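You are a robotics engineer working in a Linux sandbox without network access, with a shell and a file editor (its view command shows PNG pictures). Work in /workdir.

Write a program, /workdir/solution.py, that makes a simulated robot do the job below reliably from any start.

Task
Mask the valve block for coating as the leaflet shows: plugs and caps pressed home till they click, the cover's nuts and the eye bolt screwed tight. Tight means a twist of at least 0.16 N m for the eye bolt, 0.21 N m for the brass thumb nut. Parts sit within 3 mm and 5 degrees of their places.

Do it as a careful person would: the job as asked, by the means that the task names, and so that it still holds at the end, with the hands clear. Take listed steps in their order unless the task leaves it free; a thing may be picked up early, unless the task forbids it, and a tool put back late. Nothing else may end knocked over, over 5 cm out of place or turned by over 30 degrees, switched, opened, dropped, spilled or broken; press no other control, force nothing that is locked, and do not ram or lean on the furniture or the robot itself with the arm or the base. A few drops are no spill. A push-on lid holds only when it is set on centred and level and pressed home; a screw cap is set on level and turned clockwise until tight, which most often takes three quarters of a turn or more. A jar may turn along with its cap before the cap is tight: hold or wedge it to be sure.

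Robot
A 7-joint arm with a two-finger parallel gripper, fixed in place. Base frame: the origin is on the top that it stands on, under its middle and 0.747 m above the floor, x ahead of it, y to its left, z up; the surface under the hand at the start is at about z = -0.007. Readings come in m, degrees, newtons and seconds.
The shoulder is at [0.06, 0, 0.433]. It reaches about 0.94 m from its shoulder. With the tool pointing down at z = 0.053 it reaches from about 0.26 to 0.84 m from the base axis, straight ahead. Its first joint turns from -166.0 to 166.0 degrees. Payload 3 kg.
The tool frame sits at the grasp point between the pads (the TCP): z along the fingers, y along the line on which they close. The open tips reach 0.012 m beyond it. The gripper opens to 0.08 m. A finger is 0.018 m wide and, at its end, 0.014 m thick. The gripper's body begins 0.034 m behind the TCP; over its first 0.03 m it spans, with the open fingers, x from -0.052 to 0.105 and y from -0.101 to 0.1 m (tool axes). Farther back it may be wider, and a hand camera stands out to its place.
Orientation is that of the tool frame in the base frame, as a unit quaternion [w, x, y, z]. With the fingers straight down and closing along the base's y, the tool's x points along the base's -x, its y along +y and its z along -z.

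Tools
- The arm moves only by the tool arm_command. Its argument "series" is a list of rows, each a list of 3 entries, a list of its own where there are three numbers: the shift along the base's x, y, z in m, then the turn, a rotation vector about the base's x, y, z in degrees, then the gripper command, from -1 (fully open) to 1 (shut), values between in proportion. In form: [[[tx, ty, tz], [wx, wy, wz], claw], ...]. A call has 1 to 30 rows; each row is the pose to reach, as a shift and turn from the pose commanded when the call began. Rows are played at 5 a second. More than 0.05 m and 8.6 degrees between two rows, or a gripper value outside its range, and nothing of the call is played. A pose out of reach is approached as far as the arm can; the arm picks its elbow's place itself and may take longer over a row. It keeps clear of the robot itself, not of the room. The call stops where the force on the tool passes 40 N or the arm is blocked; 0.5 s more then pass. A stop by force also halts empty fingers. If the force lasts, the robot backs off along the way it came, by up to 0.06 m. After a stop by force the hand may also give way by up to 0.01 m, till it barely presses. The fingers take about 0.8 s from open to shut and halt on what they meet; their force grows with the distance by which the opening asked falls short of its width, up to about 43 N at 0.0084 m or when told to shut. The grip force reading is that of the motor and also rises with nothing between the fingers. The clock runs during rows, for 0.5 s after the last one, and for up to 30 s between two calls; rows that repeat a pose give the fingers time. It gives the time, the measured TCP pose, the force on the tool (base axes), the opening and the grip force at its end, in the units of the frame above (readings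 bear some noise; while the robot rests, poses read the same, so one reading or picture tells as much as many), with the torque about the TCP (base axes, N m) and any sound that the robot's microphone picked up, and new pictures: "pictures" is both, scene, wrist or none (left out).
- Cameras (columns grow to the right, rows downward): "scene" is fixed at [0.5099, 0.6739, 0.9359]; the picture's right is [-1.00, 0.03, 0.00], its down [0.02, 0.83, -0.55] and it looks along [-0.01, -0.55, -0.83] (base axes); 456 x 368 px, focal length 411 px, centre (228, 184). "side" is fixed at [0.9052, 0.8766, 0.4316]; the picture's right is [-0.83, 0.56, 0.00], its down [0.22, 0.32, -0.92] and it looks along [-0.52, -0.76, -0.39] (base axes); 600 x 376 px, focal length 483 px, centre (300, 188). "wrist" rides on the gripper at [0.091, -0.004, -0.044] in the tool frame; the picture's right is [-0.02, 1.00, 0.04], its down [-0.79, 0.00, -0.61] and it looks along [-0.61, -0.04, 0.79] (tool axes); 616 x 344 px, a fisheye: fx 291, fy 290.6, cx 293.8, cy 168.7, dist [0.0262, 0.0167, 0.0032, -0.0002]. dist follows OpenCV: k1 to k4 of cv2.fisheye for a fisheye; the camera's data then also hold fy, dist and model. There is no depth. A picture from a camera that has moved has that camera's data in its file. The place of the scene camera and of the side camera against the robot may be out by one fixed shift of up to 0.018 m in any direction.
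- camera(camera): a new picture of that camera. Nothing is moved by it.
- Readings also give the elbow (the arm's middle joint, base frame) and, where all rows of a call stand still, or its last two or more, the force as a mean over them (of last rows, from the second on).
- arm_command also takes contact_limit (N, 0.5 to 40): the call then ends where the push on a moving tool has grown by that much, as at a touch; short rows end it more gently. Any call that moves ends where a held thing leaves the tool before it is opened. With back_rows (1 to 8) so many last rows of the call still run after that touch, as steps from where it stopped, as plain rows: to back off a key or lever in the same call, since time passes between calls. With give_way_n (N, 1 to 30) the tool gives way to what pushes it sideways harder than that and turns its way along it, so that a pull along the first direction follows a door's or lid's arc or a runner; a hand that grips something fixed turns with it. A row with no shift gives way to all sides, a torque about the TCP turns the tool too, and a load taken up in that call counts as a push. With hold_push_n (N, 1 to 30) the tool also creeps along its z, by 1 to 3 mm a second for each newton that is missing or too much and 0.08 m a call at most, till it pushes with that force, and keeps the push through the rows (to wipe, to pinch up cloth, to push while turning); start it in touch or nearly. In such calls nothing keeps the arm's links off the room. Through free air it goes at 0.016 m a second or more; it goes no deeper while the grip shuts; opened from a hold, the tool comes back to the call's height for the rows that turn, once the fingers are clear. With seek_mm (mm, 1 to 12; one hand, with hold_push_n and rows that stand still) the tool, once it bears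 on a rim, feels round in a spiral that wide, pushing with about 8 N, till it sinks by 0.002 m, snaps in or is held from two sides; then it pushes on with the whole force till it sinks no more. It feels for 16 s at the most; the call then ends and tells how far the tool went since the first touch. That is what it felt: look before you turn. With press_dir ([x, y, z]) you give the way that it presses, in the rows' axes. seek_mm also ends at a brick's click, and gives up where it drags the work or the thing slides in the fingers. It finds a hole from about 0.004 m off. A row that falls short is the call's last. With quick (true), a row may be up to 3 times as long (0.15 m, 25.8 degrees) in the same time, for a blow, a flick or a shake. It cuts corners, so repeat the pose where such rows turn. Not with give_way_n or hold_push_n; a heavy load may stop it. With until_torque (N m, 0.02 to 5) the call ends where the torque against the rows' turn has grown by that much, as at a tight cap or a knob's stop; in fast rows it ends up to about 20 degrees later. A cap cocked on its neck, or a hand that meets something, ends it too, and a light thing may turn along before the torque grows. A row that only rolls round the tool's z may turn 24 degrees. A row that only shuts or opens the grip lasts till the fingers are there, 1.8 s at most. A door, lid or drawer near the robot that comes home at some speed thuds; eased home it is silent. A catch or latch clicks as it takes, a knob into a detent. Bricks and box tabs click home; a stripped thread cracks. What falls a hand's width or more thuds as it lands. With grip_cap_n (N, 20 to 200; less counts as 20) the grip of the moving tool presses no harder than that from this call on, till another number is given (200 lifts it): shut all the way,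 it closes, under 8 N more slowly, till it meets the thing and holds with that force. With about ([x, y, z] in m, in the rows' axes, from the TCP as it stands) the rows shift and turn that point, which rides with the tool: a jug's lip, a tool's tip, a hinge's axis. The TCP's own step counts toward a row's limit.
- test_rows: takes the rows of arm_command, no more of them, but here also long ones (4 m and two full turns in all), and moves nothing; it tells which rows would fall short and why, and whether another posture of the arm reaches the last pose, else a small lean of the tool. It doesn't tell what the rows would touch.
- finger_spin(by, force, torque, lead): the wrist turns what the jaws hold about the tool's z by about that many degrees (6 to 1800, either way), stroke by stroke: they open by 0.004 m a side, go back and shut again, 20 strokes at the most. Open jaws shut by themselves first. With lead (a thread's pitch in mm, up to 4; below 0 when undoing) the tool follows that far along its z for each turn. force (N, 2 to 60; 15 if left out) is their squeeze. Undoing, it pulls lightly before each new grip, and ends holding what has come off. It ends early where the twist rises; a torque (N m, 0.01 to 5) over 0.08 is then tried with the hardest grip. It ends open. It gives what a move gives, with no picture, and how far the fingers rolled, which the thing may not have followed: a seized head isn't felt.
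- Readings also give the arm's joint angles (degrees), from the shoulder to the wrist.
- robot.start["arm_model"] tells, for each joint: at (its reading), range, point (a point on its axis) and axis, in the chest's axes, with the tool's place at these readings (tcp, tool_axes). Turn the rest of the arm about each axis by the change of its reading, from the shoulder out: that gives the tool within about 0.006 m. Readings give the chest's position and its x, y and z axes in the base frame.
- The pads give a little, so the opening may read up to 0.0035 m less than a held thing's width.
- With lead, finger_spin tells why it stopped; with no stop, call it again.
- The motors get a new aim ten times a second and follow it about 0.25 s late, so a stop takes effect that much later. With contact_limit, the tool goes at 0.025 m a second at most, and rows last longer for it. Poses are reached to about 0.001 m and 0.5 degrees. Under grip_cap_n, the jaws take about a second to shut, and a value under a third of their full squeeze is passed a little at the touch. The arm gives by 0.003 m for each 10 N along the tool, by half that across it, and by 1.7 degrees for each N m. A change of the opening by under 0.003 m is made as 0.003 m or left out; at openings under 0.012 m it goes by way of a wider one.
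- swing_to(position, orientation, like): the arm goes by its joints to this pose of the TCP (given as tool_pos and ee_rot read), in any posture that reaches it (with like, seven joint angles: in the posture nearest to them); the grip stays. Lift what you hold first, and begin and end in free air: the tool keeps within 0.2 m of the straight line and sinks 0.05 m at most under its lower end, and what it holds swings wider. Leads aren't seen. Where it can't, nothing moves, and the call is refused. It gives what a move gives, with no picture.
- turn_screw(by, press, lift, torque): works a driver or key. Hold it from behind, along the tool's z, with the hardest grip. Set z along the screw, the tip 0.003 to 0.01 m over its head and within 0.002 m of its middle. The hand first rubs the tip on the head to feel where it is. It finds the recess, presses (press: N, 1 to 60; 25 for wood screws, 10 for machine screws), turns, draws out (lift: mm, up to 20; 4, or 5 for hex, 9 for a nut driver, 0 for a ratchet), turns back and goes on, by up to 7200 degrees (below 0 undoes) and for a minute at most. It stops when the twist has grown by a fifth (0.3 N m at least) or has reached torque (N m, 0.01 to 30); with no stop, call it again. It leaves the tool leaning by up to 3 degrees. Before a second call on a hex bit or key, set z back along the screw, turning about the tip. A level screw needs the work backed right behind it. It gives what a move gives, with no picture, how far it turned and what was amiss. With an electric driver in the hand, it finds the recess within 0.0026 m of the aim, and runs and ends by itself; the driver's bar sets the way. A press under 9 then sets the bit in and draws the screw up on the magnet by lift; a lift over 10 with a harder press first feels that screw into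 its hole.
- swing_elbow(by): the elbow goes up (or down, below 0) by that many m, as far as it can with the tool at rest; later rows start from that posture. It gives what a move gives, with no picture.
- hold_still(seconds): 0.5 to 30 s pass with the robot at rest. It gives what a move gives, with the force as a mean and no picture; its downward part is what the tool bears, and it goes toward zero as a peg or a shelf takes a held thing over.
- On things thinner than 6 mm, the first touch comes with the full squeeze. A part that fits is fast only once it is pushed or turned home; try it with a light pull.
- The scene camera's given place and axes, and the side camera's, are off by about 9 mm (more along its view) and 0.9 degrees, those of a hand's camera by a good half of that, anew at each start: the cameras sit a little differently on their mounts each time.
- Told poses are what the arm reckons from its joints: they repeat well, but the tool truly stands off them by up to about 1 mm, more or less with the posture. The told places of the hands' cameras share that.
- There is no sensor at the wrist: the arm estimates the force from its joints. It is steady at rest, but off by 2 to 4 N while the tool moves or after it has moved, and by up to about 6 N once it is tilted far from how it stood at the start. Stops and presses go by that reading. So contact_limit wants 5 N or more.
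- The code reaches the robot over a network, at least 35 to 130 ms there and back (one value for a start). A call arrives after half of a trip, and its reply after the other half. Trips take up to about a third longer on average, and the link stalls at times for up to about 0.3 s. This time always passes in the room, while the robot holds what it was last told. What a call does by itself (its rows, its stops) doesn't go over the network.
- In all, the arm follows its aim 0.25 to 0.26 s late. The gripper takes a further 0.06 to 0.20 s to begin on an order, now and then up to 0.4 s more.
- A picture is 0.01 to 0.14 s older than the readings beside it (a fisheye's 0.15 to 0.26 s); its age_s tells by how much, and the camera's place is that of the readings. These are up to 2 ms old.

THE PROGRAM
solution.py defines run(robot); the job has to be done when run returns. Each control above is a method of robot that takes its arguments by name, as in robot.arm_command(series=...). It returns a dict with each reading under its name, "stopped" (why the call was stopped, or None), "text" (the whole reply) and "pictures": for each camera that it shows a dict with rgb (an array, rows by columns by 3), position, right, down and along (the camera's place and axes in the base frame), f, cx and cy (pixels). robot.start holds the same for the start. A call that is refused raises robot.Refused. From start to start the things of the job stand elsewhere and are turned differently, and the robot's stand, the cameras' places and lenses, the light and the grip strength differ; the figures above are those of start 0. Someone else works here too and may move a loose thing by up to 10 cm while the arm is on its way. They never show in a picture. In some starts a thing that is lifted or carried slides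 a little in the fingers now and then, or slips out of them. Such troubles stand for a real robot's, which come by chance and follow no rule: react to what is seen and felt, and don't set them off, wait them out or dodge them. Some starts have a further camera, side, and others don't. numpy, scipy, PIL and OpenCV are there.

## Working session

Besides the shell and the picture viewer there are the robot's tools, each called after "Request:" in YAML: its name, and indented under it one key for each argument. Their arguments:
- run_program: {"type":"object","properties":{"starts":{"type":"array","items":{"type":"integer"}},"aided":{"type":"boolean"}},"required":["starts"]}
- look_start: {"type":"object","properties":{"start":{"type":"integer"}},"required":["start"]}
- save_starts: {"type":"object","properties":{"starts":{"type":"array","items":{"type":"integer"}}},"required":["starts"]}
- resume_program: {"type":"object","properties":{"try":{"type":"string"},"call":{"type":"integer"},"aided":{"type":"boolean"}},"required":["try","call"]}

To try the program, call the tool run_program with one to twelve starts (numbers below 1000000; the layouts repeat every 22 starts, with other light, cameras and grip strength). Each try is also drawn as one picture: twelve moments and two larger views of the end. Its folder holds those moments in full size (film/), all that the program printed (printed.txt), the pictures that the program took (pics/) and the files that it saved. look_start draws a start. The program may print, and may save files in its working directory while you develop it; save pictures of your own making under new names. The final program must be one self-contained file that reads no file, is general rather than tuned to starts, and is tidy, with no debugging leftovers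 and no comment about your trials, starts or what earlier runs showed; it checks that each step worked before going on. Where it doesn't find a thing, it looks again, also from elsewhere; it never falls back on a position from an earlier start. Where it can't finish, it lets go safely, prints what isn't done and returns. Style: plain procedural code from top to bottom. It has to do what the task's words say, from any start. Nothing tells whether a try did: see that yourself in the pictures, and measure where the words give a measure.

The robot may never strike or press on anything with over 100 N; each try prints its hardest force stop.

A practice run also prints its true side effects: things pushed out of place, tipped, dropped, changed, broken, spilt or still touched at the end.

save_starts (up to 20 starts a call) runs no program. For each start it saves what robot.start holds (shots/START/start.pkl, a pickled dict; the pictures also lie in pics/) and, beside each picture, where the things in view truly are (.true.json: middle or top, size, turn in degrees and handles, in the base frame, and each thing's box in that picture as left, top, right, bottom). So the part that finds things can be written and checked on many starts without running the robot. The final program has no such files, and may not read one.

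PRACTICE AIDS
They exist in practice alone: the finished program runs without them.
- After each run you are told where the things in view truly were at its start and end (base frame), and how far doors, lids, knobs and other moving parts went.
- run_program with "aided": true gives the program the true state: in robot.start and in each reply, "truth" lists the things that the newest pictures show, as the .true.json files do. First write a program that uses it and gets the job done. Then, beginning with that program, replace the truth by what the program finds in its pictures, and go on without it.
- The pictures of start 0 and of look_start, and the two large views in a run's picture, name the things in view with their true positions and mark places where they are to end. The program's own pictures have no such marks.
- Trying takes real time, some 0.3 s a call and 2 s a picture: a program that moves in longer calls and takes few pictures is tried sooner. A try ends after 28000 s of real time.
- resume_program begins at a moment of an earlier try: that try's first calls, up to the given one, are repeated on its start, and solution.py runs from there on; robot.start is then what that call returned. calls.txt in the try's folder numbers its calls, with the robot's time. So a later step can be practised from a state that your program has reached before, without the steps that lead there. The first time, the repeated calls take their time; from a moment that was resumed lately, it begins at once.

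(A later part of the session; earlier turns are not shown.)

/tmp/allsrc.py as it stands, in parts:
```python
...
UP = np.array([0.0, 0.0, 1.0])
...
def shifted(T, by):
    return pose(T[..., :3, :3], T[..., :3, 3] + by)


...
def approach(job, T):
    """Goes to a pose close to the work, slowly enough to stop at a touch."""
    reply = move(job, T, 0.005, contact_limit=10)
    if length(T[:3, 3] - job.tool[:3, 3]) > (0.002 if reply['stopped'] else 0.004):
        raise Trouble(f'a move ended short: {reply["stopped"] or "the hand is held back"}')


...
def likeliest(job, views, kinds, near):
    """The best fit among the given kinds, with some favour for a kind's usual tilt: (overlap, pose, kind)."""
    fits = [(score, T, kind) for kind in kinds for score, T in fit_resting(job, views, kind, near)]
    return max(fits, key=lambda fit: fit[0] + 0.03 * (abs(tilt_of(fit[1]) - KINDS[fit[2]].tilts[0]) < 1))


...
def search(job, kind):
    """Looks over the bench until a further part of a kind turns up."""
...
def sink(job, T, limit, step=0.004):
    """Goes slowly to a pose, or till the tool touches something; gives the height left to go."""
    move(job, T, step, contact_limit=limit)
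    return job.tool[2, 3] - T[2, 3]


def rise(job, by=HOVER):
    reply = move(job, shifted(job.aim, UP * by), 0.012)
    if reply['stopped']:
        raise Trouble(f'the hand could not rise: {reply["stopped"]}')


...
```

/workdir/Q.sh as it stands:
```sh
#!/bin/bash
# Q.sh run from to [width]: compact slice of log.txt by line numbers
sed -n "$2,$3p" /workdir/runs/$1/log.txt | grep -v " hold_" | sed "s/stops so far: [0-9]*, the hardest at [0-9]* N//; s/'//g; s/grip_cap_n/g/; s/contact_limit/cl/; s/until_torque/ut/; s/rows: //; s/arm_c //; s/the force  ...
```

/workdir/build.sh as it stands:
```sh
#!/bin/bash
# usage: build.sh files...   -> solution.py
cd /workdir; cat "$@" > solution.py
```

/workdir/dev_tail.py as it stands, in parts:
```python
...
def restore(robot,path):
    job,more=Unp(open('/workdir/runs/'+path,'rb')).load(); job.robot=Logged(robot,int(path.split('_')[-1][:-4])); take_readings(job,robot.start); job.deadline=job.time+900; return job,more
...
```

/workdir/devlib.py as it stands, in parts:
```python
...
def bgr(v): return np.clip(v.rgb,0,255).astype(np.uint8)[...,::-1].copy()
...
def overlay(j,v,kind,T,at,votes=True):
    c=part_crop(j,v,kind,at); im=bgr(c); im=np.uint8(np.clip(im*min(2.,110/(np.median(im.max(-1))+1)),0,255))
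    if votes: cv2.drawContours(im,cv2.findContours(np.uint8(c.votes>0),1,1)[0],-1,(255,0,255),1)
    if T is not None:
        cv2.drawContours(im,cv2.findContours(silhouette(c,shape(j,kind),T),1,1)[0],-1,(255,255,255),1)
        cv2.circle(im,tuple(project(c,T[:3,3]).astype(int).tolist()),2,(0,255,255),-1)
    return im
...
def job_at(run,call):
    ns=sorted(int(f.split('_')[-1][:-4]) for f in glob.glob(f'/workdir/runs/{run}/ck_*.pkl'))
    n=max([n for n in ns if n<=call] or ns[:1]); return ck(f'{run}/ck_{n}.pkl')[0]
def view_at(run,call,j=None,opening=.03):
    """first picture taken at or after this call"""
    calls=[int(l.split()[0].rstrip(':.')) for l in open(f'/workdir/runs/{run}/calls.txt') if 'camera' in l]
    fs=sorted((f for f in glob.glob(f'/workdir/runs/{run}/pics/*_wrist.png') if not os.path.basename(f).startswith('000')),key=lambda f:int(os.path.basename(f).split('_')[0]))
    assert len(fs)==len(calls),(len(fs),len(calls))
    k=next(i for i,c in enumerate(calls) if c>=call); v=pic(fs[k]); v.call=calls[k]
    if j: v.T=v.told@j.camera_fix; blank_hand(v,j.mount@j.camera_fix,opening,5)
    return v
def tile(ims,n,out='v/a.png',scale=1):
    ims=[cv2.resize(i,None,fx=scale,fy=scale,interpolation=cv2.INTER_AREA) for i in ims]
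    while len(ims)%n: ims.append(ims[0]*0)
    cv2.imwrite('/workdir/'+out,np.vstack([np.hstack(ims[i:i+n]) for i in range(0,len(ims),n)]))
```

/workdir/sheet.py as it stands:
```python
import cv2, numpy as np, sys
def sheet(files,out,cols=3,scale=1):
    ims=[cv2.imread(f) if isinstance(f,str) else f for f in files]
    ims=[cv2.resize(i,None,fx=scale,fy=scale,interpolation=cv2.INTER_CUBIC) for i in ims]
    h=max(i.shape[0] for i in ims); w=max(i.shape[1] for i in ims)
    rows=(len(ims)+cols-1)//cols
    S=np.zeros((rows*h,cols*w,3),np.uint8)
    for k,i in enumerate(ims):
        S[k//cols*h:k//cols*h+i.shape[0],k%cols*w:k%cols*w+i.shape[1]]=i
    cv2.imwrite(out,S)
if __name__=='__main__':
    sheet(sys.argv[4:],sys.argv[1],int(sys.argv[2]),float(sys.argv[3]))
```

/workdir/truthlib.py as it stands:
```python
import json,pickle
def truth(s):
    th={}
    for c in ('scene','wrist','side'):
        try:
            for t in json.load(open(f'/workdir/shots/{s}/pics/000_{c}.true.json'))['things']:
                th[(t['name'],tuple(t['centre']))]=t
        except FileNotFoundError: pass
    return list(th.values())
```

```bash
cd /workdir && python3 -c "
import json
T=json.load(open('shots/148/pics/000_scene.true.json'))
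T=T['things'] if isinstance(T,dict) else T
for t in T: print(t['name'],t.get('centre'),t.get('size'),t.get('tilt'))
"; grep -c "left the tool" runs/04[4-7]*/log.txt | grep -v ":0"; grep -h "left the tool" runs/04[5-7]*/log.txt | cut -c1-170 | head -20; cat > t28.py <<'EOF'
from devlib import *
ims=[]
run='047_start148'
j=job_at(run,467)
for c0,c1,c2,at in ((469,473,477,(.447,.237,.005)),(694,698,702,(.576,.247,.005)),(719,723,723,(.569,.358,.005))):
    at=np.array(at)
    vs=[view_at(run,c0,j,0.02),view_at(run,c1,j,0.02)]
    s,T,k=likeliest(j,vs,['cap'],at); print(s,likeliest(j,vs[:1],['cap'],at)[0])
    v=view_at(run,c2,j,.024)
    ims+= [overlay(j,x,'cap',T,at) for x in vs+[v]]
    ims.append(cv2.resize(bgr(v)[:,130:474],(220,220)))
tile(ims,4,scale=1.3)
EOF
python3 t28.py
```

```text
flange cover [0.465, 0.032, 0.004] [0.046, 0.103, 0.013] 0
red masking plug [0.359, 0.184, 0.01] [0.026, 0.026, 0.034] 90
red masking plug [0.455, 0.588, 0.01] [0.026, 0.026, 0.034] 90
blue masking plug [0.557, 0.561, 0.006] [0.02, 0.02, 0.034] 103
blue masking plug [0.397, 0.206, 0.006] [0.02, 0.02, 0.034] 102
blue masking plug [0.338, 0.244, 0.006] [0.02, 0.02, 0.034] 102
green masking plug [0.222, 0.423, 0.005] [0.016, 0.016, 0.034] 96
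green masking plug [0.378, 0.543, 0.005] [0.016, 0.016, 0.034] 96
yellow stud cap [0.226, 0.049, 0.005] [0.016, 0.016, 0.026] 90
yellow stud cap [0.576, 0.247, 0.005] [0.016, 0.016, 0.026] 90
yellow stud cap [0.447, 0.237, 0.005] [0.016, 0.016, 0.026] 90
yellow stud cap [0.568, 0.357, 0.005] [0.016, 0.016, 0.026] 90
brass thumb nut [0.333, 0.007, 0.006] [0.028, 0.028, 0.018] 0
brass thumb nut [0.519, 0.184, 0.006] [0.028, 0.028, 0.018] 0
eye bolt [0.469, 0.339, 0.005] [0.037, 0.02, 0.051] 101
plug holder [0.458, 0.452, 0.044] [0.169, 0.093, 0.022] 90
runs/044_start110/log.txt:1
runs/044_start116/log.txt:6
runs/044_start118/log.txt:3
runs/044_start119/log.txt:6
runs/044_start121/log.txt:6
runs/046_start112/log.txt:1
runs/046_start113/log.txt:8
runs/046_start114/log.txt:7
runs/046_start122/log.txt:6
runs/047_start133/log.txt:14
runs/047_start144/log.txt:3
runs/047_start145/log.txt:3
runs/047_start146/log.txt:4
runs/047_start147/log.txt:3
runs/047_start148/log.txt:8
runs/047_start149/log.txt:6
runs/047_start150/log.txt:2
runs/047_start151/log.txt:5
runs/047_start153/log.txt:2
727 1154.0 arm_c {'grip_cap_n': 200, 'rows': (2, [0, 0, 0], 0.0, 0.64)} [0.4398, -0.4381, 0.0111] F [-1.5, 1.4, 1.1] M 0.06 o 0.0141 0.4 stopped in row 2: the held thing 
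424 699.1 arm_c {'rows': (4, [0.0, 0.0, 40.0], 0.0, 1.0)} [0.2678, -0.1057, 0.0312] F [2.3, 2.8, -0.4] M -0.21 o 0.0028 0.1 stops so far: 4, the hardest at 58 N stopped i
   # TROUBLE in pick the hand could not rise: stopped in row 3: the held thing left the tool; the commanded pose is now the measured one
612 1014.4 arm_c {'grip_cap_n': 20, 'rows': (2, [0, 0, 0], 0.0, 0.68)} [0.3403, 0.1809, 0.0075] F [0.4, 0.9, 1.6] M -0.02 o 0.014 4.2 stops so far: 5, the hardest at 58 N
613 1015.4 arm_c {'rows': (4, [0.0, 0.0, 40.0], 0.0, 0.68)} [0.3405, 0.1808, 0.0322] F [0.5, 0.2, -1.0] M -0.27 o 0.0129 0.5 stops so far: 5, the hardest at 58 N stopped 
   # TROUBLE in pick the hand could not rise: stopped in row 3: the held thing left the tool; the commanded pose is now the measured one
719 1179.4 arm_c {'grip_cap_n': 20, 'rows': (2, [0, 0, 0], 0.0, 0.68)} [0.4783, -0.4409, 0.0073] F [-0.3, 1.2, 5.7] M -0.08 o 0.0143 6.0 stops so far: 5, the hardest at 5
751 1233.6 arm_c {'rows': (7, [0.0, 0.0, -13.0], 0.0, 0.62)} [0.3161, -0.1072, 0.0666] F [1.2, 1.6, 1.3] M 0.09 o 0.015 0.9 stops so far: 5, the hardest at 58 N stopped i
907 1473.3 arm_c {'grip_cap_n': 200, 'rows': (2, [0, 0, 0], 0.0, 0.62)} [0.3433, 0.1828, 0.0111] F [1.5, 1.8, 0.6] M -0.05 o 0.0154 2.7 stops so far: 5, the hardest at 58
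269 447.7 arm_c {'grip_cap_n': 20, 'rows': (2, [0, 0, 0], 0.0, 1.0)} [0.5825, -0.0772, 0.0083] F [-0.2, 0.3, -1.4] M 0.03 o 0.0104 15.3 stops so far: 2, the hardest at 44
495 829.4 arm_c {'grip_cap_n': 20, 'rows': (2, [0, 0, 0], 0.0, 0.71)} [0.4623, -0.0452, 0.0117] F [-0.2, 1.4, 0.2] M 0.02 o 0.0122 3.8 stops so far: 5, the hardest at 45 
568 934.5 swing {'q': [0, 31, -4, 151, 62, 45, -6], 'dq': 12, 'err': 142.1} [0.3205, 0.0491, 0.0642] F [-0.4, -1.6, 0.2] M 0.07 o 0.0115 0.2 stops so far: 5, the hardest 
   # TROUBLE in lay_down a swing ended short: the held thing left the tool; the commanded pose is now the measured one
716 1192.1 arm_c {'grip_cap_n': 20, 'rows': (2, [0, 0, 0], 0.0, 0.71)} [0.7153, -0.127, 0.0084] F [-1.7, 1.4, -1.2] M 0.07 o 0.0124 4.7 stops so far: 6, the hardest at 45
734 1220.5 arm_c {'grip_cap_n': 20, 'rows': (2, [0, 0, 0], 0.0, 0.71)} [0.6611, -0.0643, 0.0117] F [1.3, -0.6, -0.3] M -0.03 o 0.0092 24.5 stops so far: 6, the hardest at
799 1316.1 arm_c {'grip_cap_n': 20, 'rows': (2, [0, 0, 0], 0.0, 0.71)} [0.3097, 0.0286, 0.0111] F [-2.8, 0.3, -2.1] M 0.12 o 0.0122 3.7 stops so far: 6, the hardest at 45
271 429.0 swing {'q': [42, 39, 1, 133, -5, 8, -146], 'dq': 46, 'err': 12.0} [0.4108, 0.3361, 0.0511] F [-0.8, 0.3, -0.6] M 0.14 o 0.0 12.3 stops so far: 1, the hardest at
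   # TROUBLE in lay_down a swing ended short: the held thing left the tool; the commanded pose is now the measured one
500 785.1 swing {'q': [46, 45, 4, 105, 4, 72, 7], 'dq': 0, 'err': 0.9} [0.3447, 0.3779, 0.0952] F [-0.6, -1.1, -1.1] M 0.22 o 0.011 0.0 stops so far: 1, the hardest at 40
   # TROUBLE in lay_down a swing ended short: the held thing left the tool; the commanded pose is now the measured one
0.8729797945134439 0.8776565886876876
0.8705460710302403 0.8963380713320324
0.8373724700166656 0.8036092780780919
```

View /workdir/v/a.png

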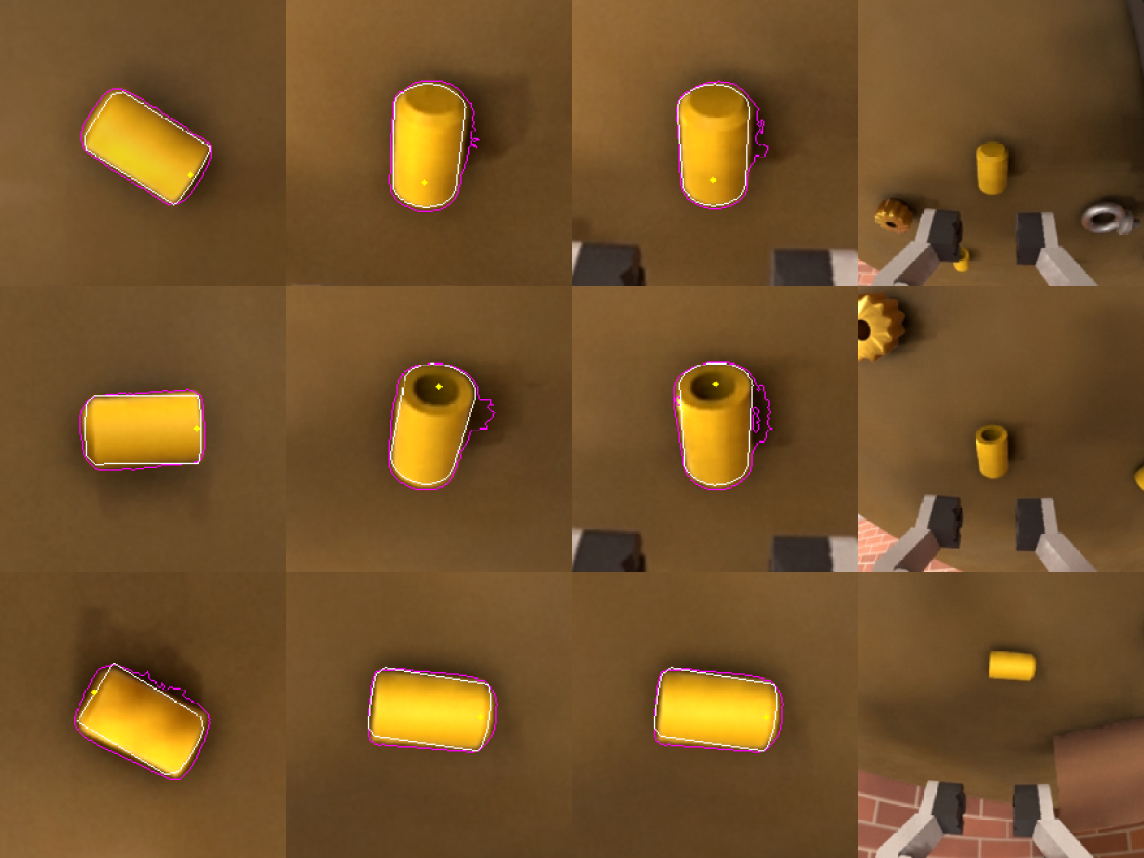

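```bash
cd /workdir && cat > t29.py <<'EOF'
import glob,re,sys,collections
rows=[]
for f in sorted(sum((glob.glob(f'runs/{r}_start*/log.txt') for r in sys.argv[1:]),[])):
    L=open(f).read().split('\n')
    for i,l in enumerate(L):
        m=re.search(r"'grip_cap_n': 20, 'rows': \(2, \[0, 0, 0\], 0.0, (0\.\d+)\).* o (\S+) (\S+)",l)
        if not m: continue
        seq=[];out='';right=''
        for l2 in L[i+1:i+40]:
            if 'righted' in l2: right=' '.join(l2.split()[2:])
            if 'likeliest' in l2 or 'TROUBLE' in l2: out=' '.join(l2.split()[3:7]); break
            m2=re.search(r" o (\S+) (\S+)",l2)
            if m2 and not any(s=='open' for s in seq): seq.append('open' if 'grip_cap_n' in l2 else f'{float(m2[1])*1000:.1f}/{m2[2]}')
        rows.append((float(m[2]),f"{f[5:17]} ask {40*(1-float(m[1])):.1f} got {float(m[2])*1000:.1f}/{m[3]}{'*' if 'left the' in l else ' '} {seq[0]} {seq[-2] if len(seq)>1 else ''} R[{right}] {out}"))
for _,r in sorted(rows): print(r[9:])
EOF
python3 t29.py 047
```

```text
144 ask 11.6 got 9.0/23.7* 9.0/24.2 9.0/24.1 R[8 -52] cap 0.92 tilt 180
148 ask 12.0 got 9.1/22.4* 12.0/0.0 12.0/0.1 R[] cap 0.0 tilt 90
144 ask 11.6 got 9.2/24.7* 9.2/23.6 9.2/24.0 R[8 -52] cap 0.95 tilt 180
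148 ask 12.0 got 9.2/22.3* 11.8/0.1 11.8/0.1 R[] nut 0.78 tilt 0
148 ask 12.0 got 9.2/22.6* 11.8/0.1 11.8/0.1 R[] cap 0.0 tilt 90
148 ask 12.0 got 9.4/23.1* 11.8/0.0 11.8/0.0 R[8 -52] cap 0.0 tilt 90
148 ask 12.0 got 9.5/21.4* 12.5/0.1 12.5/0.4 R[7 -53] cap 0.91 tilt 90
149 ask 12.8 got 10.0/20.8* 12.4/0.1 12.4/0.1 R[8 -52] cap 0.0 tilt 90
149 ask 12.8 got 10.0/20.9* 13.2/5.1 13.2/5.0 R[8 -52] cap 0.97 tilt 180
151 ask 12.8 got 10.0/25.0* 12.7/0.0 12.7/0.0 R[8 -52] cap 0.98 tilt 90
133 ask 12.8 got 10.1/27.7* 10.1/27.4 10.1/27.5 R[12 33] cap 0.96 tilt 180
133 ask 12.8 got 10.4/22.9* 10.4/23.0 10.4/22.5 R[8 -52] cap 0.94 tilt 180
133 ask 12.8 got 10.4/22.9* 10.6/22.4 10.6/22.8 R[12 33] cap 0.96 tilt 180
133 ask 12.8 got 10.4/28.0* 10.4/28.1 10.4/27.8 R[7 -53] cap 0.94 tilt 180
133 ask 12.8 got 10.4/28.2* 10.4/28.3 10.4/28.2 R[] cap 0.98 tilt 90
149 ask 12.8 got 10.4/21.1* 10.4/21.3 10.4/21.4 R[8 -52] cap 0.96 tilt 180
149 ask 12.8 got 10.4/22.1* 10.4/22.7 10.4/23.0 R[12 33] cap 0.97 tilt 180
151 ask 12.8 got 10.5/2.3* 13.8/3.3 13.8/3.4 R[] cap 0.92 tilt 90
151 ask 12.8 got 10.5/25.8* 10.5/25.4 10.5/25.8 R[7 -53] cap 0.93 tilt 180
150 ask 11.6 got 11.2/1.4* 12.6/5.1 12.6/4.5 R[7 -53] cap 0.92 tilt 180
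144 ask 11.6 got 11.3/8.2* 12.2/6.1 12.2/5.8 R[8 -52] cap 0.93 tilt 180
144 ask 11.6 got 12.0/5.6  12.0/5.1 12.0/5.7 R[] cap 0.97 tilt 90
148 ask 12.0 got 12.0/6.8* 12.0/6.5 12.0/7.1 R[7 -53] cap 0.83 tilt 180
148 ask 12.0 got 12.0/6.9* 12.0/6.6 12.0/6.4 R[8 -52] cap 0.84 tilt 180
150 ask 11.6 got 12.1/3.7* 12.6/4.9 12.6/5.1 R[8 -52] cap 0.94 tilt 180
150 ask 11.6 got 12.1/5.9  12.1/5.8 12.1/6.6 R[8 -52] cap 0.94 tilt 180
144 ask 11.6 got 12.2/6.8  12.2/6.5 12.2/7.1 R[12 33] cap 0.98 tilt 180
145 ask 11.6 got 12.2/6.0  12.2/6.0 12.3/5.9 R[8 -52] cap 0.93 tilt 180
150 ask 11.6 got 12.2/4.4  12.2/4.7 12.2/4.6 R[8 -52] cap 0.93 tilt 180
148 ask 12.0 got 12.3/4.7  12.3/5.2 12.3/4.5 R[] cap 0.91 tilt 90
148 ask 12.0 got 12.3/5.0  12.3/5.8 12.3/5.0 R[] cap 0.91 tilt 90
139 ask 11.2 got 12.4/4.2  12.4/4.3 12.4/3.9 R[8 -52] cap 0.88 tilt 180
139 ask 11.2 got 12.4/5.0  12.4/4.5 12.4/4.4 R[12 33] cap 0.86 tilt 180
145 ask 11.6 got 12.5/4.8  12.5/5.3 12.5/4.9 R[] cap 0.96 tilt 90
145 ask 11.6 got 12.5/5.9  12.5/6.7 12.5/5.8 R[13 -54] cap 0.95 tilt 180
144 ask 11.6 got 12.6/5.3  12.6/5.4 12.6/5.6 R[] cap 0.96 tilt 90
144 ask 11.6 got 12.6/5.5  12.6/5.4 12.6/5.2 R[] cap 0.95 tilt 90
145 ask 11.6 got 12.6/4.9  12.6/4.9 12.7/5.1 R[8 -52] cap 0.93 tilt 180
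150 ask 11.6 got 12.6/5.0  12.6/4.4 12.6/4.7 R[] cap 0.98 tilt 90
153 ask 11.2 got 12.6/4.2  12.6/4.5 12.6/4.0 R[] cap 0.89 tilt 90
153 ask 11.2 got 12.6/5.1  12.6/5.1 12.6/4.9 R[8 -52] cap 0.89 tilt 180
145 ask 11.6 got 12.7/5.2  12.7/5.4 12.7/5.9 R[] cap 0.94 tilt 90
151 ask 12.8 got 12.7/2.1* 13.5/5.6 13.5/5.7 R[8 -52] cap 0.96 tilt 180
139 ask 11.2 got 12.8/5.3  12.8/4.8 12.8/4.8 R[] cap 0.91 tilt 90
139 ask 11.2 got 12.8/5.7  12.6/5.8 12.8/5.6 R[] cap 0.95 tilt 90
139 ask 11.2 got 12.8/5.7  12.8/5.8 12.8/5.6 R[13 -54] cap 0.91 tilt 180
139 ask 11.2 got 12.8/5.8  12.8/6.0 12.8/5.3 R[7 -53] cap 0.9 tilt 180
153 ask 11.2 got 12.9/4.9  12.9/5.5 12.9/4.9 R[12 33] cap 0.89 tilt 180
153 ask 11.2 got 12.9/5.2  12.9/3.7 12.9/4.9 R[] cap 0.95 tilt 90
153 ask 11.2 got 12.9/5.4  12.9/4.7 12.9/5.7 R[14 -53] cap 0.91 tilt 180
153 ask 11.2 got 12.9/5.5  12.9/5.8 12.9/5.3 R[7 -53] cap 0.88 tilt 180
151 ask 12.8 got 13.0/6.2  13.0/5.1 13.0/5.5 R[8 -52] cap 0.94 tilt 180
133 ask 12.8 got 13.2/15.7  14.0/6.3  R[] pick the hand could
147 ask 12.0 got 13.3/3.4  13.3/4.0 13.3/3.7 R[8 -52] lay_down a swing ended
147 ask 12.0 got 13.3/3.7  13.3/4.0 13.3/4.0 R[8 -52] cap 0.97 tilt 180
147 ask 12.0 got 13.3/4.0  13.3/3.8 13.3/4.5 R[8 -52] cap 0.98 tilt 180
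147 ask 12.0 got 13.3/4.2* 13.3/4.0 13.3/3.9 R[12 33] cap 0.93 tilt 180
147 ask 12.0 got 13.3/5.4  13.3/5.5 13.3/4.7 R[14 -53] cap 0.95 tilt 180
147 ask 12.0 got 13.6/4.4  13.6/5.0 13.3/4.6 R[] cap 0.96 tilt 90
147 ask 12.0 got 13.6/4.5  13.6/4.6 13.6/4.8 R[] cap 0.98 tilt 90
147 ask 12.0 got 13.6/5.0  13.6/4.7 13.6/4.8 R[] cap 0.98 tilt 90
149 ask 12.8 got 13.6/4.3  13.6/4.4 13.6/4.5 R[] cap 0.94 tilt 90
133 ask 12.8 got 13.7/5.0  12.3/0.0  R[] pick the hand could
146 ask 12.8 got 13.7/5.0  13.7/4.8 13.7/4.8 R[8 -52] cap 0.93 tilt 180
149 ask 12.8 got 13.8/4.6  13.8/4.1 13.8/5.0 R[13 -54] cap 0.96 tilt 180
151 ask 12.8 got 14.0/5.6* 14.0/5.7 14.0/5.4 R[] cap 0.96 tilt 90
146 ask 12.8 got 14.1/3.7  14.1/3.6 14.1/3.4 R[8 -52] cap 0.93 tilt 180
146 ask 12.8 got 14.1/4.1  14.1/4.1 14.1/3.8 R[7 -53] cap 0.92 tilt 180
146 ask 12.8 got 14.1/5.9  14.1/5.7 13.3/4.3 R[] cap 0.97 tilt 90
146 ask 12.8 got 14.1/5.9  14.1/5.7 14.1/6.2 R[] cap 0.97 tilt 90
146 ask 12.8 got 14.1/6.1  14.1/5.9 14.1/5.0 R[] cap 0.98 tilt 90
133 ask 12.8 got 14.3/6.3  14.3/6.0 14.0/6.4 R[] cap 0.98 tilt 90
151 ask 12.8 got 14.3/5.4  14.3/5.6 14.3/5.5 R[14 -53] cap 0.91 tilt 180
146 ask 12.8 got 14.4/5.0  14.4/5.0 14.4/5.0 R[8 -52] cap 0.94 tilt 180
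147 ask 12.0 got 15.6/12.3  15.6/12.9 15.6/12.2 R[102 -48] cap 0.97 tilt 90
148 ask 12.0 got 17.4/20.3  16.9/19.1 16.9/19.9 R[] cap 0.9 tilt 90
149 ask 12.8 got 18.0/19.2  18.0/18.5 18.0/18.9 R[] cap 1.0 tilt 90
```

```bash
cd /workdir && cat t25.py | head -30; python3 t25.py 047 | cut -c1-220; grep -n "heard" runs/047_start153/log.txt | sed 's/stops so far.*N//' | cut -c1-190
```

```text
import re,glob,sys
for d in sorted(sum((glob.glob(f'runs/{r}_start*') for r in sys.argv[1:]),[])):
    out=[];prev=None
    for l in open(d+'/log.txt'):
        if '=====' in l: kind=l.split()[2]
        m=re.search(r'\} \[([-\d.]+), ([-\d.]+), ([-\d.]+)\]',l)
        if m:
            z=float(m[3]); c=re.search(r"'contact_limit': (\d+), 'rows': \(1[56], \[-?0.0, -?0.0, -15",l)
            if c: out.append(f"{kind[0]}{(z-prev)*1000+5:.1f}"+('' if 'snap' in l else '?')+('!' if 'passed its limit' in l else ''))
            prev=z
    print(d[5:],*out)
047_start133 r0.2 r0.6 b0.2 b-0.3 b0.5 g-0.2 g0.1 c2.0 c1.6 c2.2? c1.4 c1.2
047_start137
047_start139 r1.6 r1.5 b0.9 b1.9 g1.0 g1.5 c1.9 c1.9 c2.4 c2.8? c2.5
047_start144 r1.8? r0.5 r0.3 b0.1 b1.6? b1.6 b1.8? b0.8 g1.7? g1.1 g0.4 c2.7? c1.5 c2.3? c2.0 c2.1 c1.3
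047_start145 r0.3 r0.3 b0.5 b-0.0 b1.9? b0.8 g0.2! g-0.3 c1.0 c0.7 c1.6
047_start146 r0.9 r0.4 b0.3 b0.7 b0.2 g0.2 g-0.2 c1.3 c1.1 c2.1 c2.0
047_start147 r0.3 r0.8? r-0.1 b-0.2 b0.6 b0.5 g0.2 g0.4 c0.9 c1.1 c2.1? c1.4 c2.3? c1.4
047_start148 r1.8? r0.7 r0.4 b2.1? b1.7 b0.5! b1.3 g0.6 g0.9 c2.9? c2.1 c2.8
047_start149 r0.3 r0.7 b2.0? b1.1 b-0.1 b0.6 g0.4 g0.6! c2.2 c2.5? c2.3 c1.5 c2.1? c1.4
047_start150 r1.4? r1.2 r-0.3 b0.3 b0.4 b0.4 g0.6 g0.4 c2.3? c1.1 c0.0 c2.2? c1.5 c0.8
047_start151 r-0.5 r0.1? r-0.3 b1.0? b-0.1 b-0.6 b0.8? b0.7 g-0.6! g-1.1 c-0.2 c0.7 c1.1? c1.4 c1.3
047_start153 r-0.2 b0.9 b-0.0 b0.4 g-0.2 g-0.0 c1.4 c1.8 c0.1 c1.9? c1.0
55:87 122.1 arm_c {'contact_limit': 20, 'rows': (16, [0.0, 0.0, -15.0], 0.0, 1.0)} [0.4971, 0.2063, 0.065] F [-2.3, -0.1, 0.9] M 0.05 o 0.0 19.3 heard: snap stopped in row 12: the force on t
99:135 200.4 arm_c {'hold_push_n': 8, 'seek_mm': 4, 'press_dir': [0, 0, -1], 'rows': (5, [0, 0, 0], 0.0, 1.0)} [0.5648, 0.2138, 0.0511] F [1.3, 4.6, 1.6] M 0.18 o 0.0106 17.6 the tool went s
175:219 331.9 arm_c {'contact_limit': 20, 'rows': (16, [0.0, 0.0, -15.0], 0.0, 1.0)} [0.465, 0.2028, 0.0652] F [-0.1, 0.3, 0.3] M 0.03 o 0.0 21.8 heard: snap stopped in row 14: the force on 
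227:276 418.1 arm_c {'contact_limit': 20, 'rows': (16, [0.0, 0.0, -15.0], 0.0, 1.0)} [0.5337, 0.1723, 0.0652] F [0.1, 0.7, 0.1] M -0.05 o 0.0 20.8 heard: snap stopped in row 14: the force on
282:336 518.7 arm_c {'contact_limit': 20, 'rows': (16, [0.0, 0.0, -15.0], 0.0, 1.0)} [0.4937, 0.2434, 0.0654] F [-0.2, 0.9, -1.3] M 0.1 o 0.0 21.0 heard: snap stopped in row 14: the force on
316:373 575.6 arm_c {'contact_limit': 20, 'rows': (16, [0.0, 0.0, -15.0], 0.0, 1.0)} [0.5014, 0.1686, 0.0649] F [-0.4, 1.3, -0.3] M -0.09 o 0.0 21.1 heard: snap stopped in row 11: the force 
367:429 664.3 arm_c {'contact_limit': 20, 'rows': (16, [0.0, 0.0, -15.0], 0.0, 1.0)} [0.5296, 0.2095, 0.0649] F [-0.5, 1.2, 0.3] M -0.04 o 0.0 20.9 heard: snap stopped in row 14: the force o
440:509 776.2 arm_c {'contact_limit': 20, 'rows': (16, [0.0, 0.0, -15.0], 0.0, 1.0)} [0.4614, 0.2422, 0.0689] F [0.6, 0.4, 0.8] M 0.15 o 0.0 21.8 heard: snap stopped in row 14: the force on 
498:572 858.0 arm_c {'contact_limit': 20, 'rows': (16, [0.0, 0.0, -15.0], 0.0, 1.0)} [0.4693, 0.1631, 0.0698] F [-1.5, 0.4, 6.3] M 0.07 o 0.0 22.1 heard: snap stopped in row 13: the force on
596:677 1009.1 arm_c {'contact_limit': 20, 'rows': (16, [0.0, 0.0, -15.0], 0.0, 1.0)} [0.5561, 0.2524, 0.0686] F [1.0, 1.1, -0.7] M 0.04 o 0.0 22.3 heard: snap stopped in row 15: the force o
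657:743 1104.7 arm_c {'contact_limit': 28, 'rows': (16, [0.0, 0.0, -15.0], 0.0, 1.0)} [0.5641, 0.174, 0.0687] F [0.5, 0.3, 1.8] M -0.04 o 0.0 21.9 heard: snap stopped in row 16: the force on
```

```bash
cd /workdir && bash Q.sh 047_start153 425 446 140; echo; bash Q.sh 047_start153 480 504 140;  echo; bash Q.sh 047_start153 594 600 140; bash Q.sh 047_start153 652 661 140; echo; bash Q.sh 047_start153 96 108 240
```

```text
491 754.2 {(1 [0 0 0] .0 .66)} [.6145 .0192 .0144] F [.2 1.3 -.3] M -.03 o .014 2.5
492 755.5 {(4 [.0 .0 40.0] .0 .66)} [.6132 .0195 .0544] F [.4 .8 -2.3] M -.11 o .014 2.2
493 757.3 swing {q: [33 30 -2 132 2 15 16] dq: 1 err: 1.1} [.5145 .2709 .1252] F [-.6 .1 -.3] M .05 o .014 3.2
494 758.3 swing {q: [32 30 0 140 2 10 15] dq: 1 err: 1.1} [.4607 .2414 .0948] F [.0 1.6 -.6] M -.01 o .014 2.5
# cap_slide 1.0 .014 2.1 call 496
497 761.0 {cl: 10 (5 [.0 .0 -20.8] .0 .66)} [.4615 .2419 .074] F [.0 1.0 .0] M .04 o .014 2.4
498 762.9 {(7 [.0 .0 -13.0] .0 .66)} [.4616 .2419 .061] F [.2 1.5 -.1] M .03 o .0147 4.4
# cap_slide .5 .0147 3.7 call 500
501 765.0 {(2 [.0 .0 -3.2] .0 .66)} [.4618 .2422 .0575] F [-.3 .5 .3] M .11 o .0147 4.0
502 766.2 {g: 200 (2 [0 0 0] .0 .41)} [.4618 .2422 .0575] F [-.2 .5 .3] M .11 o .0237 .0
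503 767.5 {(4 [.0 .0 40.0] .0 .41)} [.4616 .2419 .0978] F [-.2 1.2 -1.6] M .01 o .0237 .0
# set_in None
504 768.5 swing {q: [32 28 0 140 2 12 15] dq: 0 err: .5} [.4614 .2419 .1077] F [.4 1.0 -.5] M .01 o .0237 .0
505 769.6 {g: 200 (2 [0 0 0] .0 1.0)} [.4615 .2419 .1077] F [.4 .9 -.4] M .02 o .0 21.6
508 772.9 {cl: 10 (8 [.0 .0 -35.0] .0 1.0)} [.461 .2417 .0725] F [-.1 1.1 .8] M .1 o .0 21.7
509 776.2 {cl: 20 (16 [.0 .0 -15.0] .0 1.0)} [.4614 .2422 .0689] F [.6 .4 .8] M .15 o .0 21.8 heard: snap stopped in row 14: touch
510 776.9 {(1 [.0 .0 2.0] .0 1.0)} [.4609 .2419 .0701] F [.5 .6 -.1] M .1 o .0 21.4
511 779.1 {cl: 12 (8 [-.2 -.4 -7.8] .3 1.0)} [.4618 .2423 .0688] F [-.6 1.4 .5] M .17 o .0 22.5 stopped in row 8: touch
512 780.5 {(4 [.0 .0 40.0] .0 1.0)} [.4608 .2416 .1084] F [-1.0 1.3 -2.0] M -.13 o .0 21.8
513 781.2 {(1 [.0 .0 2.0] .0 1.0)} [.4611 .2421 .1106] F [-1.1 1.0 -2.4] M -.1 o .0 22.1
514 783.1 swing {q: [36 29 6 127 -44 58 -23] dq: 0 err: .4} [.4524 .2393 .1453] F [1.5 3.0 -2.5] M -.39 o .0 21.8
# block_by_holes 3 [-.2  -.17] -.08

551 833.2 {g: 200 (2 [0 0 0] .0 .66)} [.5571 .0199 .0139] F [-.2 1.1 -.4] M .13 o .0129 3.6
552 834.0 {(1 [0 0 0] .0 .66)} [.5571 .0199 .0139] F [-.2 .9 -.4] M .14 o .0131 3.9
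553 835.1 {g: 200 (2 [0 0 0] .0 .48)} [.5571 .0198 .0139] F [-.2 1.0 -.5] M .13 o .0209 .1
554 837.0 {g: 200 (2 [0 0 0] .0 .66)} [.5571 .0198 .0139] F [-.2 1.0 -.5] M .13 o .0138 2.4
555 837.7 {(1 [0 0 0] .0 .66)} [.5571 .0198 .0139] F [-.2 1.0 -.5] M .13 o .0138 2.0
556 839.1 {(4 [.0 .0 40.0] .0 .66)} [.5572 .0201 .0548] F [-.4 .9 -1.3] M -.12 o .0138 2.2
557 840.5 swing {q: [20 28 1 144 -3 7 11] dq: 1 err: .7} [.469 .1637 .0948] F [-.6 1.4 .4] M -.08 o .0138 1.8
# cap_slide .0 .0138 2.2 call 559
560 843.0 {cl: 10 (4 [.0 .0 -19.8] .0 .66)} [.4688 .163 .0746] F [1.0 1.1 .4] M .02 o .0138 1.7
561 844.9 {(7 [.0 .0 -13.0] .0 .66)} [.4687 .1632 .0616] F [.0 1.4 .1] M -.04 o .0145 3.7
# cap_slide 1.5 .0145 4.2 call 563
564 847.0 {(2 [.0 .0 -4.2] .0 .66)} [.4687 .1634 .0575] F [.5 1.2 .6] M .09 o .0145 3.9
565 848.2 {g: 200 (2 [0 0 0] .0 .41)} [.4687 .1634 .0574] F [.4 1.1 .6] M .09 o .0235 .0
566 849.5 {(4 [.0 .0 40.0] .0 .41)} [.4684 .1633 .0972] F [.0 1.0 -1.1] M .21 o .0235 .1
# set_in None
567 850.5 swing {q: [19 26 2 145 -4 9 9] dq: 0 err: .8} [.4685 .1629 .1079] F [.5 .4 -1.4] M -.03 o .0235 .1
568 851.8 {g: 200 (2 [0 0 0] .0 1.0)} [.4688 .163 .1084] F [.5 1.0 -1.0] M .01 o .0 22.0
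571 854.9 {cl: 10 (7 [.0 .0 -35.0] .0 1.0)} [.4691 .163 .073] F [-.8 1.2 .0] M .18 o .0 21.6
572 858.0 {cl: 20 (16 [.0 .0 -15.0] .0 1.0)} [.4693 .1631 .0698] F [-1.5 .4 6.3] M .07 o .0 22.1 heard: snap stopped in row 13: touch
573 858.7 {(1 [.0 .0 2.0] .0 1.0)} [.469 .163 .0709] F [-.1 .6 -1.3] M .02 o .0 22.5
574 860.6 {cl: 12 (9 [-.1 .1 -8.7] .2 1.0)} [.4695 .1634 .0699] F [.9 1.5 -.5] M .17 o .0 21.6 stopped in row 7: touch
575 862.0 {(4 [.0 .0 40.0] .0 1.0)} [.4689 .1632 .1096] F [-.1 .6 -1.2] M .05 o .0 21.5
576 862.8 {(1 [.0 .0 2.0] .0 1.0)} [.4689 .1632 .1115] F [-1.2 1.0 -1.8] M -.16 o .0 22.0
577 864.7 swing {q: [36 29 6 126 -44 58 -24] dq: 0 err: .5} [.4526 .239 .1455] F [.5 2.6 -2.0] M -.42 o .0 21.9
# block_by_holes 3 [.08 .16] .11

673 1002.4 {g: 200 (2 [0 0 0] .0 1.0)} [.5563 .2516 .1085] F [.3 -.2 -1.2] M -.14 o .0 21.8
676 1005.6 {cl: 10 (8 [.0 .0 -35.0] .0 1.0)} [.5564 .2523 .0735] F [-.5 .3 .1] M -.04 o .0 22.1
677 1009.1 {cl: 20 (16 [.0 .0 -15.0] .0 1.0)} [.5561 .2524 .0686] F [1.0 1.1 -.7] M .04 o .0 22.3 heard: snap stopped in row 15: touch
678 1009.9 {(1 [.0 .0 2.0] .0 1.0)} [.5562 .2525 .0707] F [.8 .0 -1.6] M -.06 o .0 21.8
679 1012.0 {cl: 12 (8 [.2 -.5 -7.5] .2 1.0)} [.5564 .2519 .0686] F [.1 1.2 .5] M -.06 o .0 21.5 stopped in row 8: touch
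680 1013.4 {(4 [.0 .0 40.0] .0 1.0)} [.5563 .2515 .1082] F [.4 .1 -1.8] M -.11 o .0 21.6
681 1014.1 {(1 [.0 .0 2.0] .0 1.0)} [.5567 .2514 .11] F [-.1 .9 -.7] M -.18 o .0 21.6
736 1090.6 {g: 200 (2 [0 0 0] .0 1.0)} [.565 .1736 .1085] F [.1 .7 -.9] M -.07 o .0 21.9
739 1093.9 {cl: 10 (8 [.0 .0 -35.0] .0 1.0)} [.5647 .1733 .0729] F [-.6 1.3 .3] M -.05 o .0 22.4
740 1097.2 {cl: 20 (16 [.0 .0 -15.0] .0 1.0)} [.5654 .1735 .0698] F [.6 .5 -.3] M .0 o .0 21.6 stopped in row 14: touch
741 1098.5 {(4 [.0 .0 40.0] .0 1.0)} [.5645 .1733 .1092] F [-.2 1.2 -1.4] M -.19 o .0 21.6
742 1100.7 {cl: 10 (8 [-.6 .1 -36.7] .1 1.0)} [.5637 .1736 .0727] F [-.8 .1 .7] M .08 o .0 21.6
743 1104.7 {cl: 28 (16 [.0 .0 -15.0] .0 1.0)} [.5641 .174 .0687] F [.5 .3 1.8] M -.04 o .0 21.9 heard: snap stopped in row 16: touch
744 1105.4 {(1 [.0 .0 2.0] .0 1.0)} [.564 .174 .0693] F [.9 1.2 -.7] M -.13 o .0 21.9
745 1107.3 {cl: 12 (8 [.7 -.4 -7.6] .1 1.0)} [.5642 .1738 .0687] F [.7 1.1 -.4] M -.07 o .0 21.5 stopped in row 7: touch
746 1108.7 {(4 [.0 .0 40.0] .0 1.0)} [.5641 .1735 .1087] F [-.3 .5 -1.1] M -.07 o .0 22.4
747 1109.5 {(1 [.0 .0 2.0] .0 1.0)} [.564 .1734 .1107] F [.4 .3 -1.1] M -.13 o .0 21.9

132 193.8 swing {q: [18 67 4 65 3 103 -173] dq: 2 err: .6} [.5642 .2134 .0927] F [1.3 3.3 .3] M .17 o .0101 16.8
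133 195.3 {cl: 10 (5 [.0 .0 -23.3] .0 1.0)} [.5647 .2129 .0698] F [-.4 4.5 .8] M .32 o .0103 17.2
134 197.5 {cl: 8 (9 [.0 .0 -16.7] .0 1.0)} [.5653 .2135 .0604] F [-.8 4.6 1.0] M .38 o .0106 17.1 stopped in row 8: touch
135 200.4 {hold_push_n: 8 seek_mm: 4 press_dir: [0 0 -1] (5 [0 0 0] .0 1.0)} [.5648 .2138 .0511] F [1.3 4.6 1.6] M .18 o .0106 17.6 the tool went since the first touch: [-.0006 .0004 -.0087] heard: snap stopped in row 5: it sank and bears a
136 201.5 {cl: 8 (1 [.0 .0 1.9] .0 1.0)} [.5648 .2138 .0511] F [1.2 4.0 .7] M .18 o .0106 17.1 stopped in row 1: touch
137 202.7 {g: 200 (2 [0 0 0] .0 .51)} [.5648 .2138 .0511] F [.8 3.6 .8] M .19 o .0196 .1
138 204.2 {(4 [.0 .0 40.0] .0 .51)} [.5644 .214 .0912] F [-.1 3.3 -.3] M .17 o .0196 .1
# set_in None
139 206.9 swing {q: [20 37 3 104 -4 30 -170] dq: 2 err: .5} [.6915 .2621 .2045] F [-1.4 .5 -1.0] M -.01 o .0196 .1
140 208.2 swing {q: [22 35 1 126 -2 19 -170] dq: 0 err: .6} [.5601 .2123 .105] F [.8 1.1 -1.3] M .11 o .0196 .1
141 209.6 {g: 200 (2 [0 0 0] .0 1.0)} [.5603 .2124 .1051] F [.4 1.1 -1.6] M .12 o .0 19.4
144 211.5 {(1 [.0 .0 2.0] .0 1.0)} [.5605 .2123 .1068] F [-.6 -.1 -.2] M .12 o .0 19.3
145 214.0 swing {q: [29 32 3 126 -23 39 -97] dq: 0 err: .5} [.4825 .2442 .1118] F [1.3 .9 -2.1] M -.17 o .0 19.1
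```

```bash
cd /workdir && cat > m10.py <<'EOF'

def run(robot):
    job,_=restore(robot,'047_start153/ck_516.pkl')
    job.claw=1.0; job.aim=job.tool
    base=job.tool.copy()
    def tr():
        r=job.robot.camera(camera='scene'); T=r.get('truth') or []
        T=T['things'] if isinstance(T,dict) else T
        for t in T:
            if 'cap' in t['name']: print(t)
    tr()
    for force in (20,28,28):
        T=base.copy(); T[2,3]=.073
        approach(job,T)
        sink(job,shifted(T,-UP*.015),force,.001)
        print(force,job.robot.last['text'])
        rise(job); tr()
EOF
ls runs/047_start153 | grep ck_ | tr '\n' ' '; ./build.sh src/*.py dev_tail.py m10.py
```

```text
ck_148.pkl ck_227.pkl ck_284.pkl ck_344.pkl ck_381.pkl ck_42.pkl ck_437.pkl ck_516.pkl ck_579.pkl ck_684.pkl ck_750.pkl ck_773.pkl ck_872.pkl ck_95.pkl ck_985.pkl 
```

Request:
resume_program:
  try: "047_start153"
  call: 575
  aided: true

```text
start 153: the program ran to its end; ended at 882 s after 13 calls; force stops 0; side effects: none; picture: runs/049_start153/film.png
truly, at the start (base frame, m): flange cover middle [0.068, 0.454, 0.001], turned -73.0 degrees; red masking plug middle [0.844, 0.163, 0.007], turned 4.0 degrees; red masking plug middle [0.779, 0.274, 0.007], turned 124.0 degrees; blue masking plug middle [0.564, 0.066, 0.003], turned -31.0 degrees; blue masking plug middle [0.826, 0.011, 0.003], turned -25.0 degrees; blue masking plug middle [0.733, -0.036, 0.003], turned -154.0 degrees; green masking plug middle [0.584, 0.02, 0.002], turned 166.0 degrees; green masking plug middle [0.698, 0.082, 0.002], turned 130.0 degrees; yellow stud cap middle [0.251, 0.284, 0.002], turned -140.0 degrees; yellow stud cap middle [0.853, 0.234, 0.002], turned -131.0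 degrees; yellow stud cap middle [0.275, 0.126, 0.002], turned -7.0 degrees; yellow stud cap middle [0.476, -0.024, 0.002], turned -17.0 degrees; brass thumb nut middle [0.448, 0.025, 0.003], turned 70.0 degrees; brass thumb nut middle [0.367, 0.084, 0.003], turned 153.0 degrees; eye bolt middle [0.889, 0.073, 0.002], turned 43.0 degrees; leaflet middle [0.368, 0.435, 0.124], turned -3.0 degrees
truly, at the end (base frame, m): flange cover middle [0.068, 0.454, 0.001], turned -73.0 degrees; red masking plug middle [0.561, 0.213, 0.037], turned 24.0 degrees; red masking plug middle [0.497, 0.206, 0.037], turned 2.0 degrees; blue masking plug middle [0.466, 0.203, 0.037], turned 136.0 degrees; blue masking plug middle [0.494, 0.244, 0.037], turned -13.0 degrees; blue masking plug middle [0.533, 0.172, 0.037], turned -94.0 degrees; green masking plug middle [0.501, 0.169, 0.037], turned -94.0 degrees; green masking plug middle [0.529, 0.21, 0.037], turned 25.0 degrees; yellow stud cap middle [0.251, 0.284, 0.002], turned -140.0 degrees; yellow stud cap middle [0.853, 0.234, 0.002], turned -131.0 degrees; yellow stud cap middle [0.47, 0.164, 0.046], turned -11.0 degrees; yellow stud cap middle [0.462, 0.242, 0.044], turned 6.0 degrees; brass thumb nut middle [0.448, 0.025, 0.003], turned 70.0 degrees; brass thumb nut middle [0.367, 0.084, 0.003], turned 153.0 degrees; eye bolt middle [0.889, 0.073, 0.002], turned 43.0 degrees; valve block middle [0.453, 0.202, 0.028], turned 6.0 degrees
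58]}
{'name': 'yellow stud cap', 'centre': [0.462, 0.242, 0.044], 'size': [0.015, 0.015, 0.024], 'yaw': 6.0, 'tilt': 0, 'foot_top_z': [0.032, 0.057]}
28 time_s: 874.1
tool_pos: [0.4689, 0.1631, 0.0698]
ee_rot: [0.0, -0.132, 0.991, 0.001]
wrist_force: [-0.5, 1.8, 1.1]
wrist_torque: [-0.28, 0.1, 0.12]
opening: 0.0
gripper_force: 21.6
joint angles: [20.0, 32.9, 0.8, 142.7, -4.1, 4.4, 9.7]
elbow: [0.2859, 0.084, 0.6539]
joints allow a turn about the tool's z of: [160.0, -270.0]
chest position: [-0.0, -0.0001, 0.4329]
chest axes: [[1.0, 0.0, 0.0], [0.0, 1.0, 0.0], [0.0, 0.0, 1.0]]
stopped in row 14: the force on the tool changed by as much as was asked; the commanded pose now lies on the row's line, as far along as the tool got
{'name': 'yellow stud cap', 'centre': [0.251, 0.284, 0.002], 'size': [0.015, 0.015, 0.024], 'yaw': -140.0, 'tilt': 90, 'foot_top_z': [-0.006, 0.009]}
{'name': 'yellow stud cap', 'centre': [0.853, 0.234, 0.002], 'size': [0.015, 0.015, 0.024], 'yaw': -131.0, 'tilt': 90, 'foot_top_z': [-0.006, 0.009]}
{'name': 'yellow stud cap', 'centre': [0.47, 0.164, 0.046], 'size': [0.015, 0.015, 0.024], 'yaw': -11.0, 'tilt': 0, 'foot_top_z': [0.033, 0.058]}
{'name': 'yellow stud cap', 'centre': [0.462, 0.242, 0.044], 'size': [0.015, 0.015, 0.024], 'yaw': 6.0, 'tilt': 0, 'foot_top_z': [0.032, 0.057]}
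28 time_s: 881.0
tool_pos: [0.4689, 0.1635, 0.0698]
ee_rot: [-0.001, -0.132, 0.991, 0.001]
wrist_force: [-0.6, 0.0, 2.8]
wrist_torque: [0.0, 0.02, -0.02]
opening: 0.0
gripper_force: 21.9
joint angles: [20.1, 32.9, 0.8, 142.7, -4.0, 4.5, 9.7]
elbow: [0.286, 0.0841, 0.653]
joints allow a turn about the tool's z of: [160.0, -270.0]
chest position: [-0.0, -0.0001, 0.4329]
chest axes: [[1.0, 0.0, 0.0], [0.0, 1.0, 0.0], [0.0, 0.0, 1.0]]
stopped in row 14: the force on the tool changed by as much as was asked; the commanded pose now lies on the row's line, as far along as the tool got
{'name': 'yellow stud cap', 'centre': [0.251, 0.284, 0.002], 'size': [0.015, 0.015, 0.024], 'yaw': -140.0, 'tilt': 90, 'foot_top_z': [-0.006, 0.009]}
{'name': 'yellow stud cap', 'centre': [0.853, 0.234, 0.002], 'size': [0.015, 0.015, 0.024], 'yaw': -131.0, 'tilt': 90, 'foot_top_z': [-0.006, 0.009]}
{'name': 'yellow stud cap', 'centre': [0.47, 0.164, 0.046], 'size': [0.015, 0.015, 0.024], 'yaw': -11.0, 'tilt': 0, 'foot_top_z': [0.033, 0.058]}
{'name': 'yellow stud cap', 'centre': [0.462, 0.242, 0.044], 'size': [0.015, 0.015, 0.024], 'yaw': 6.0, 'tilt': 0, 'foot_top_z': [0.032, 0.057]}
```

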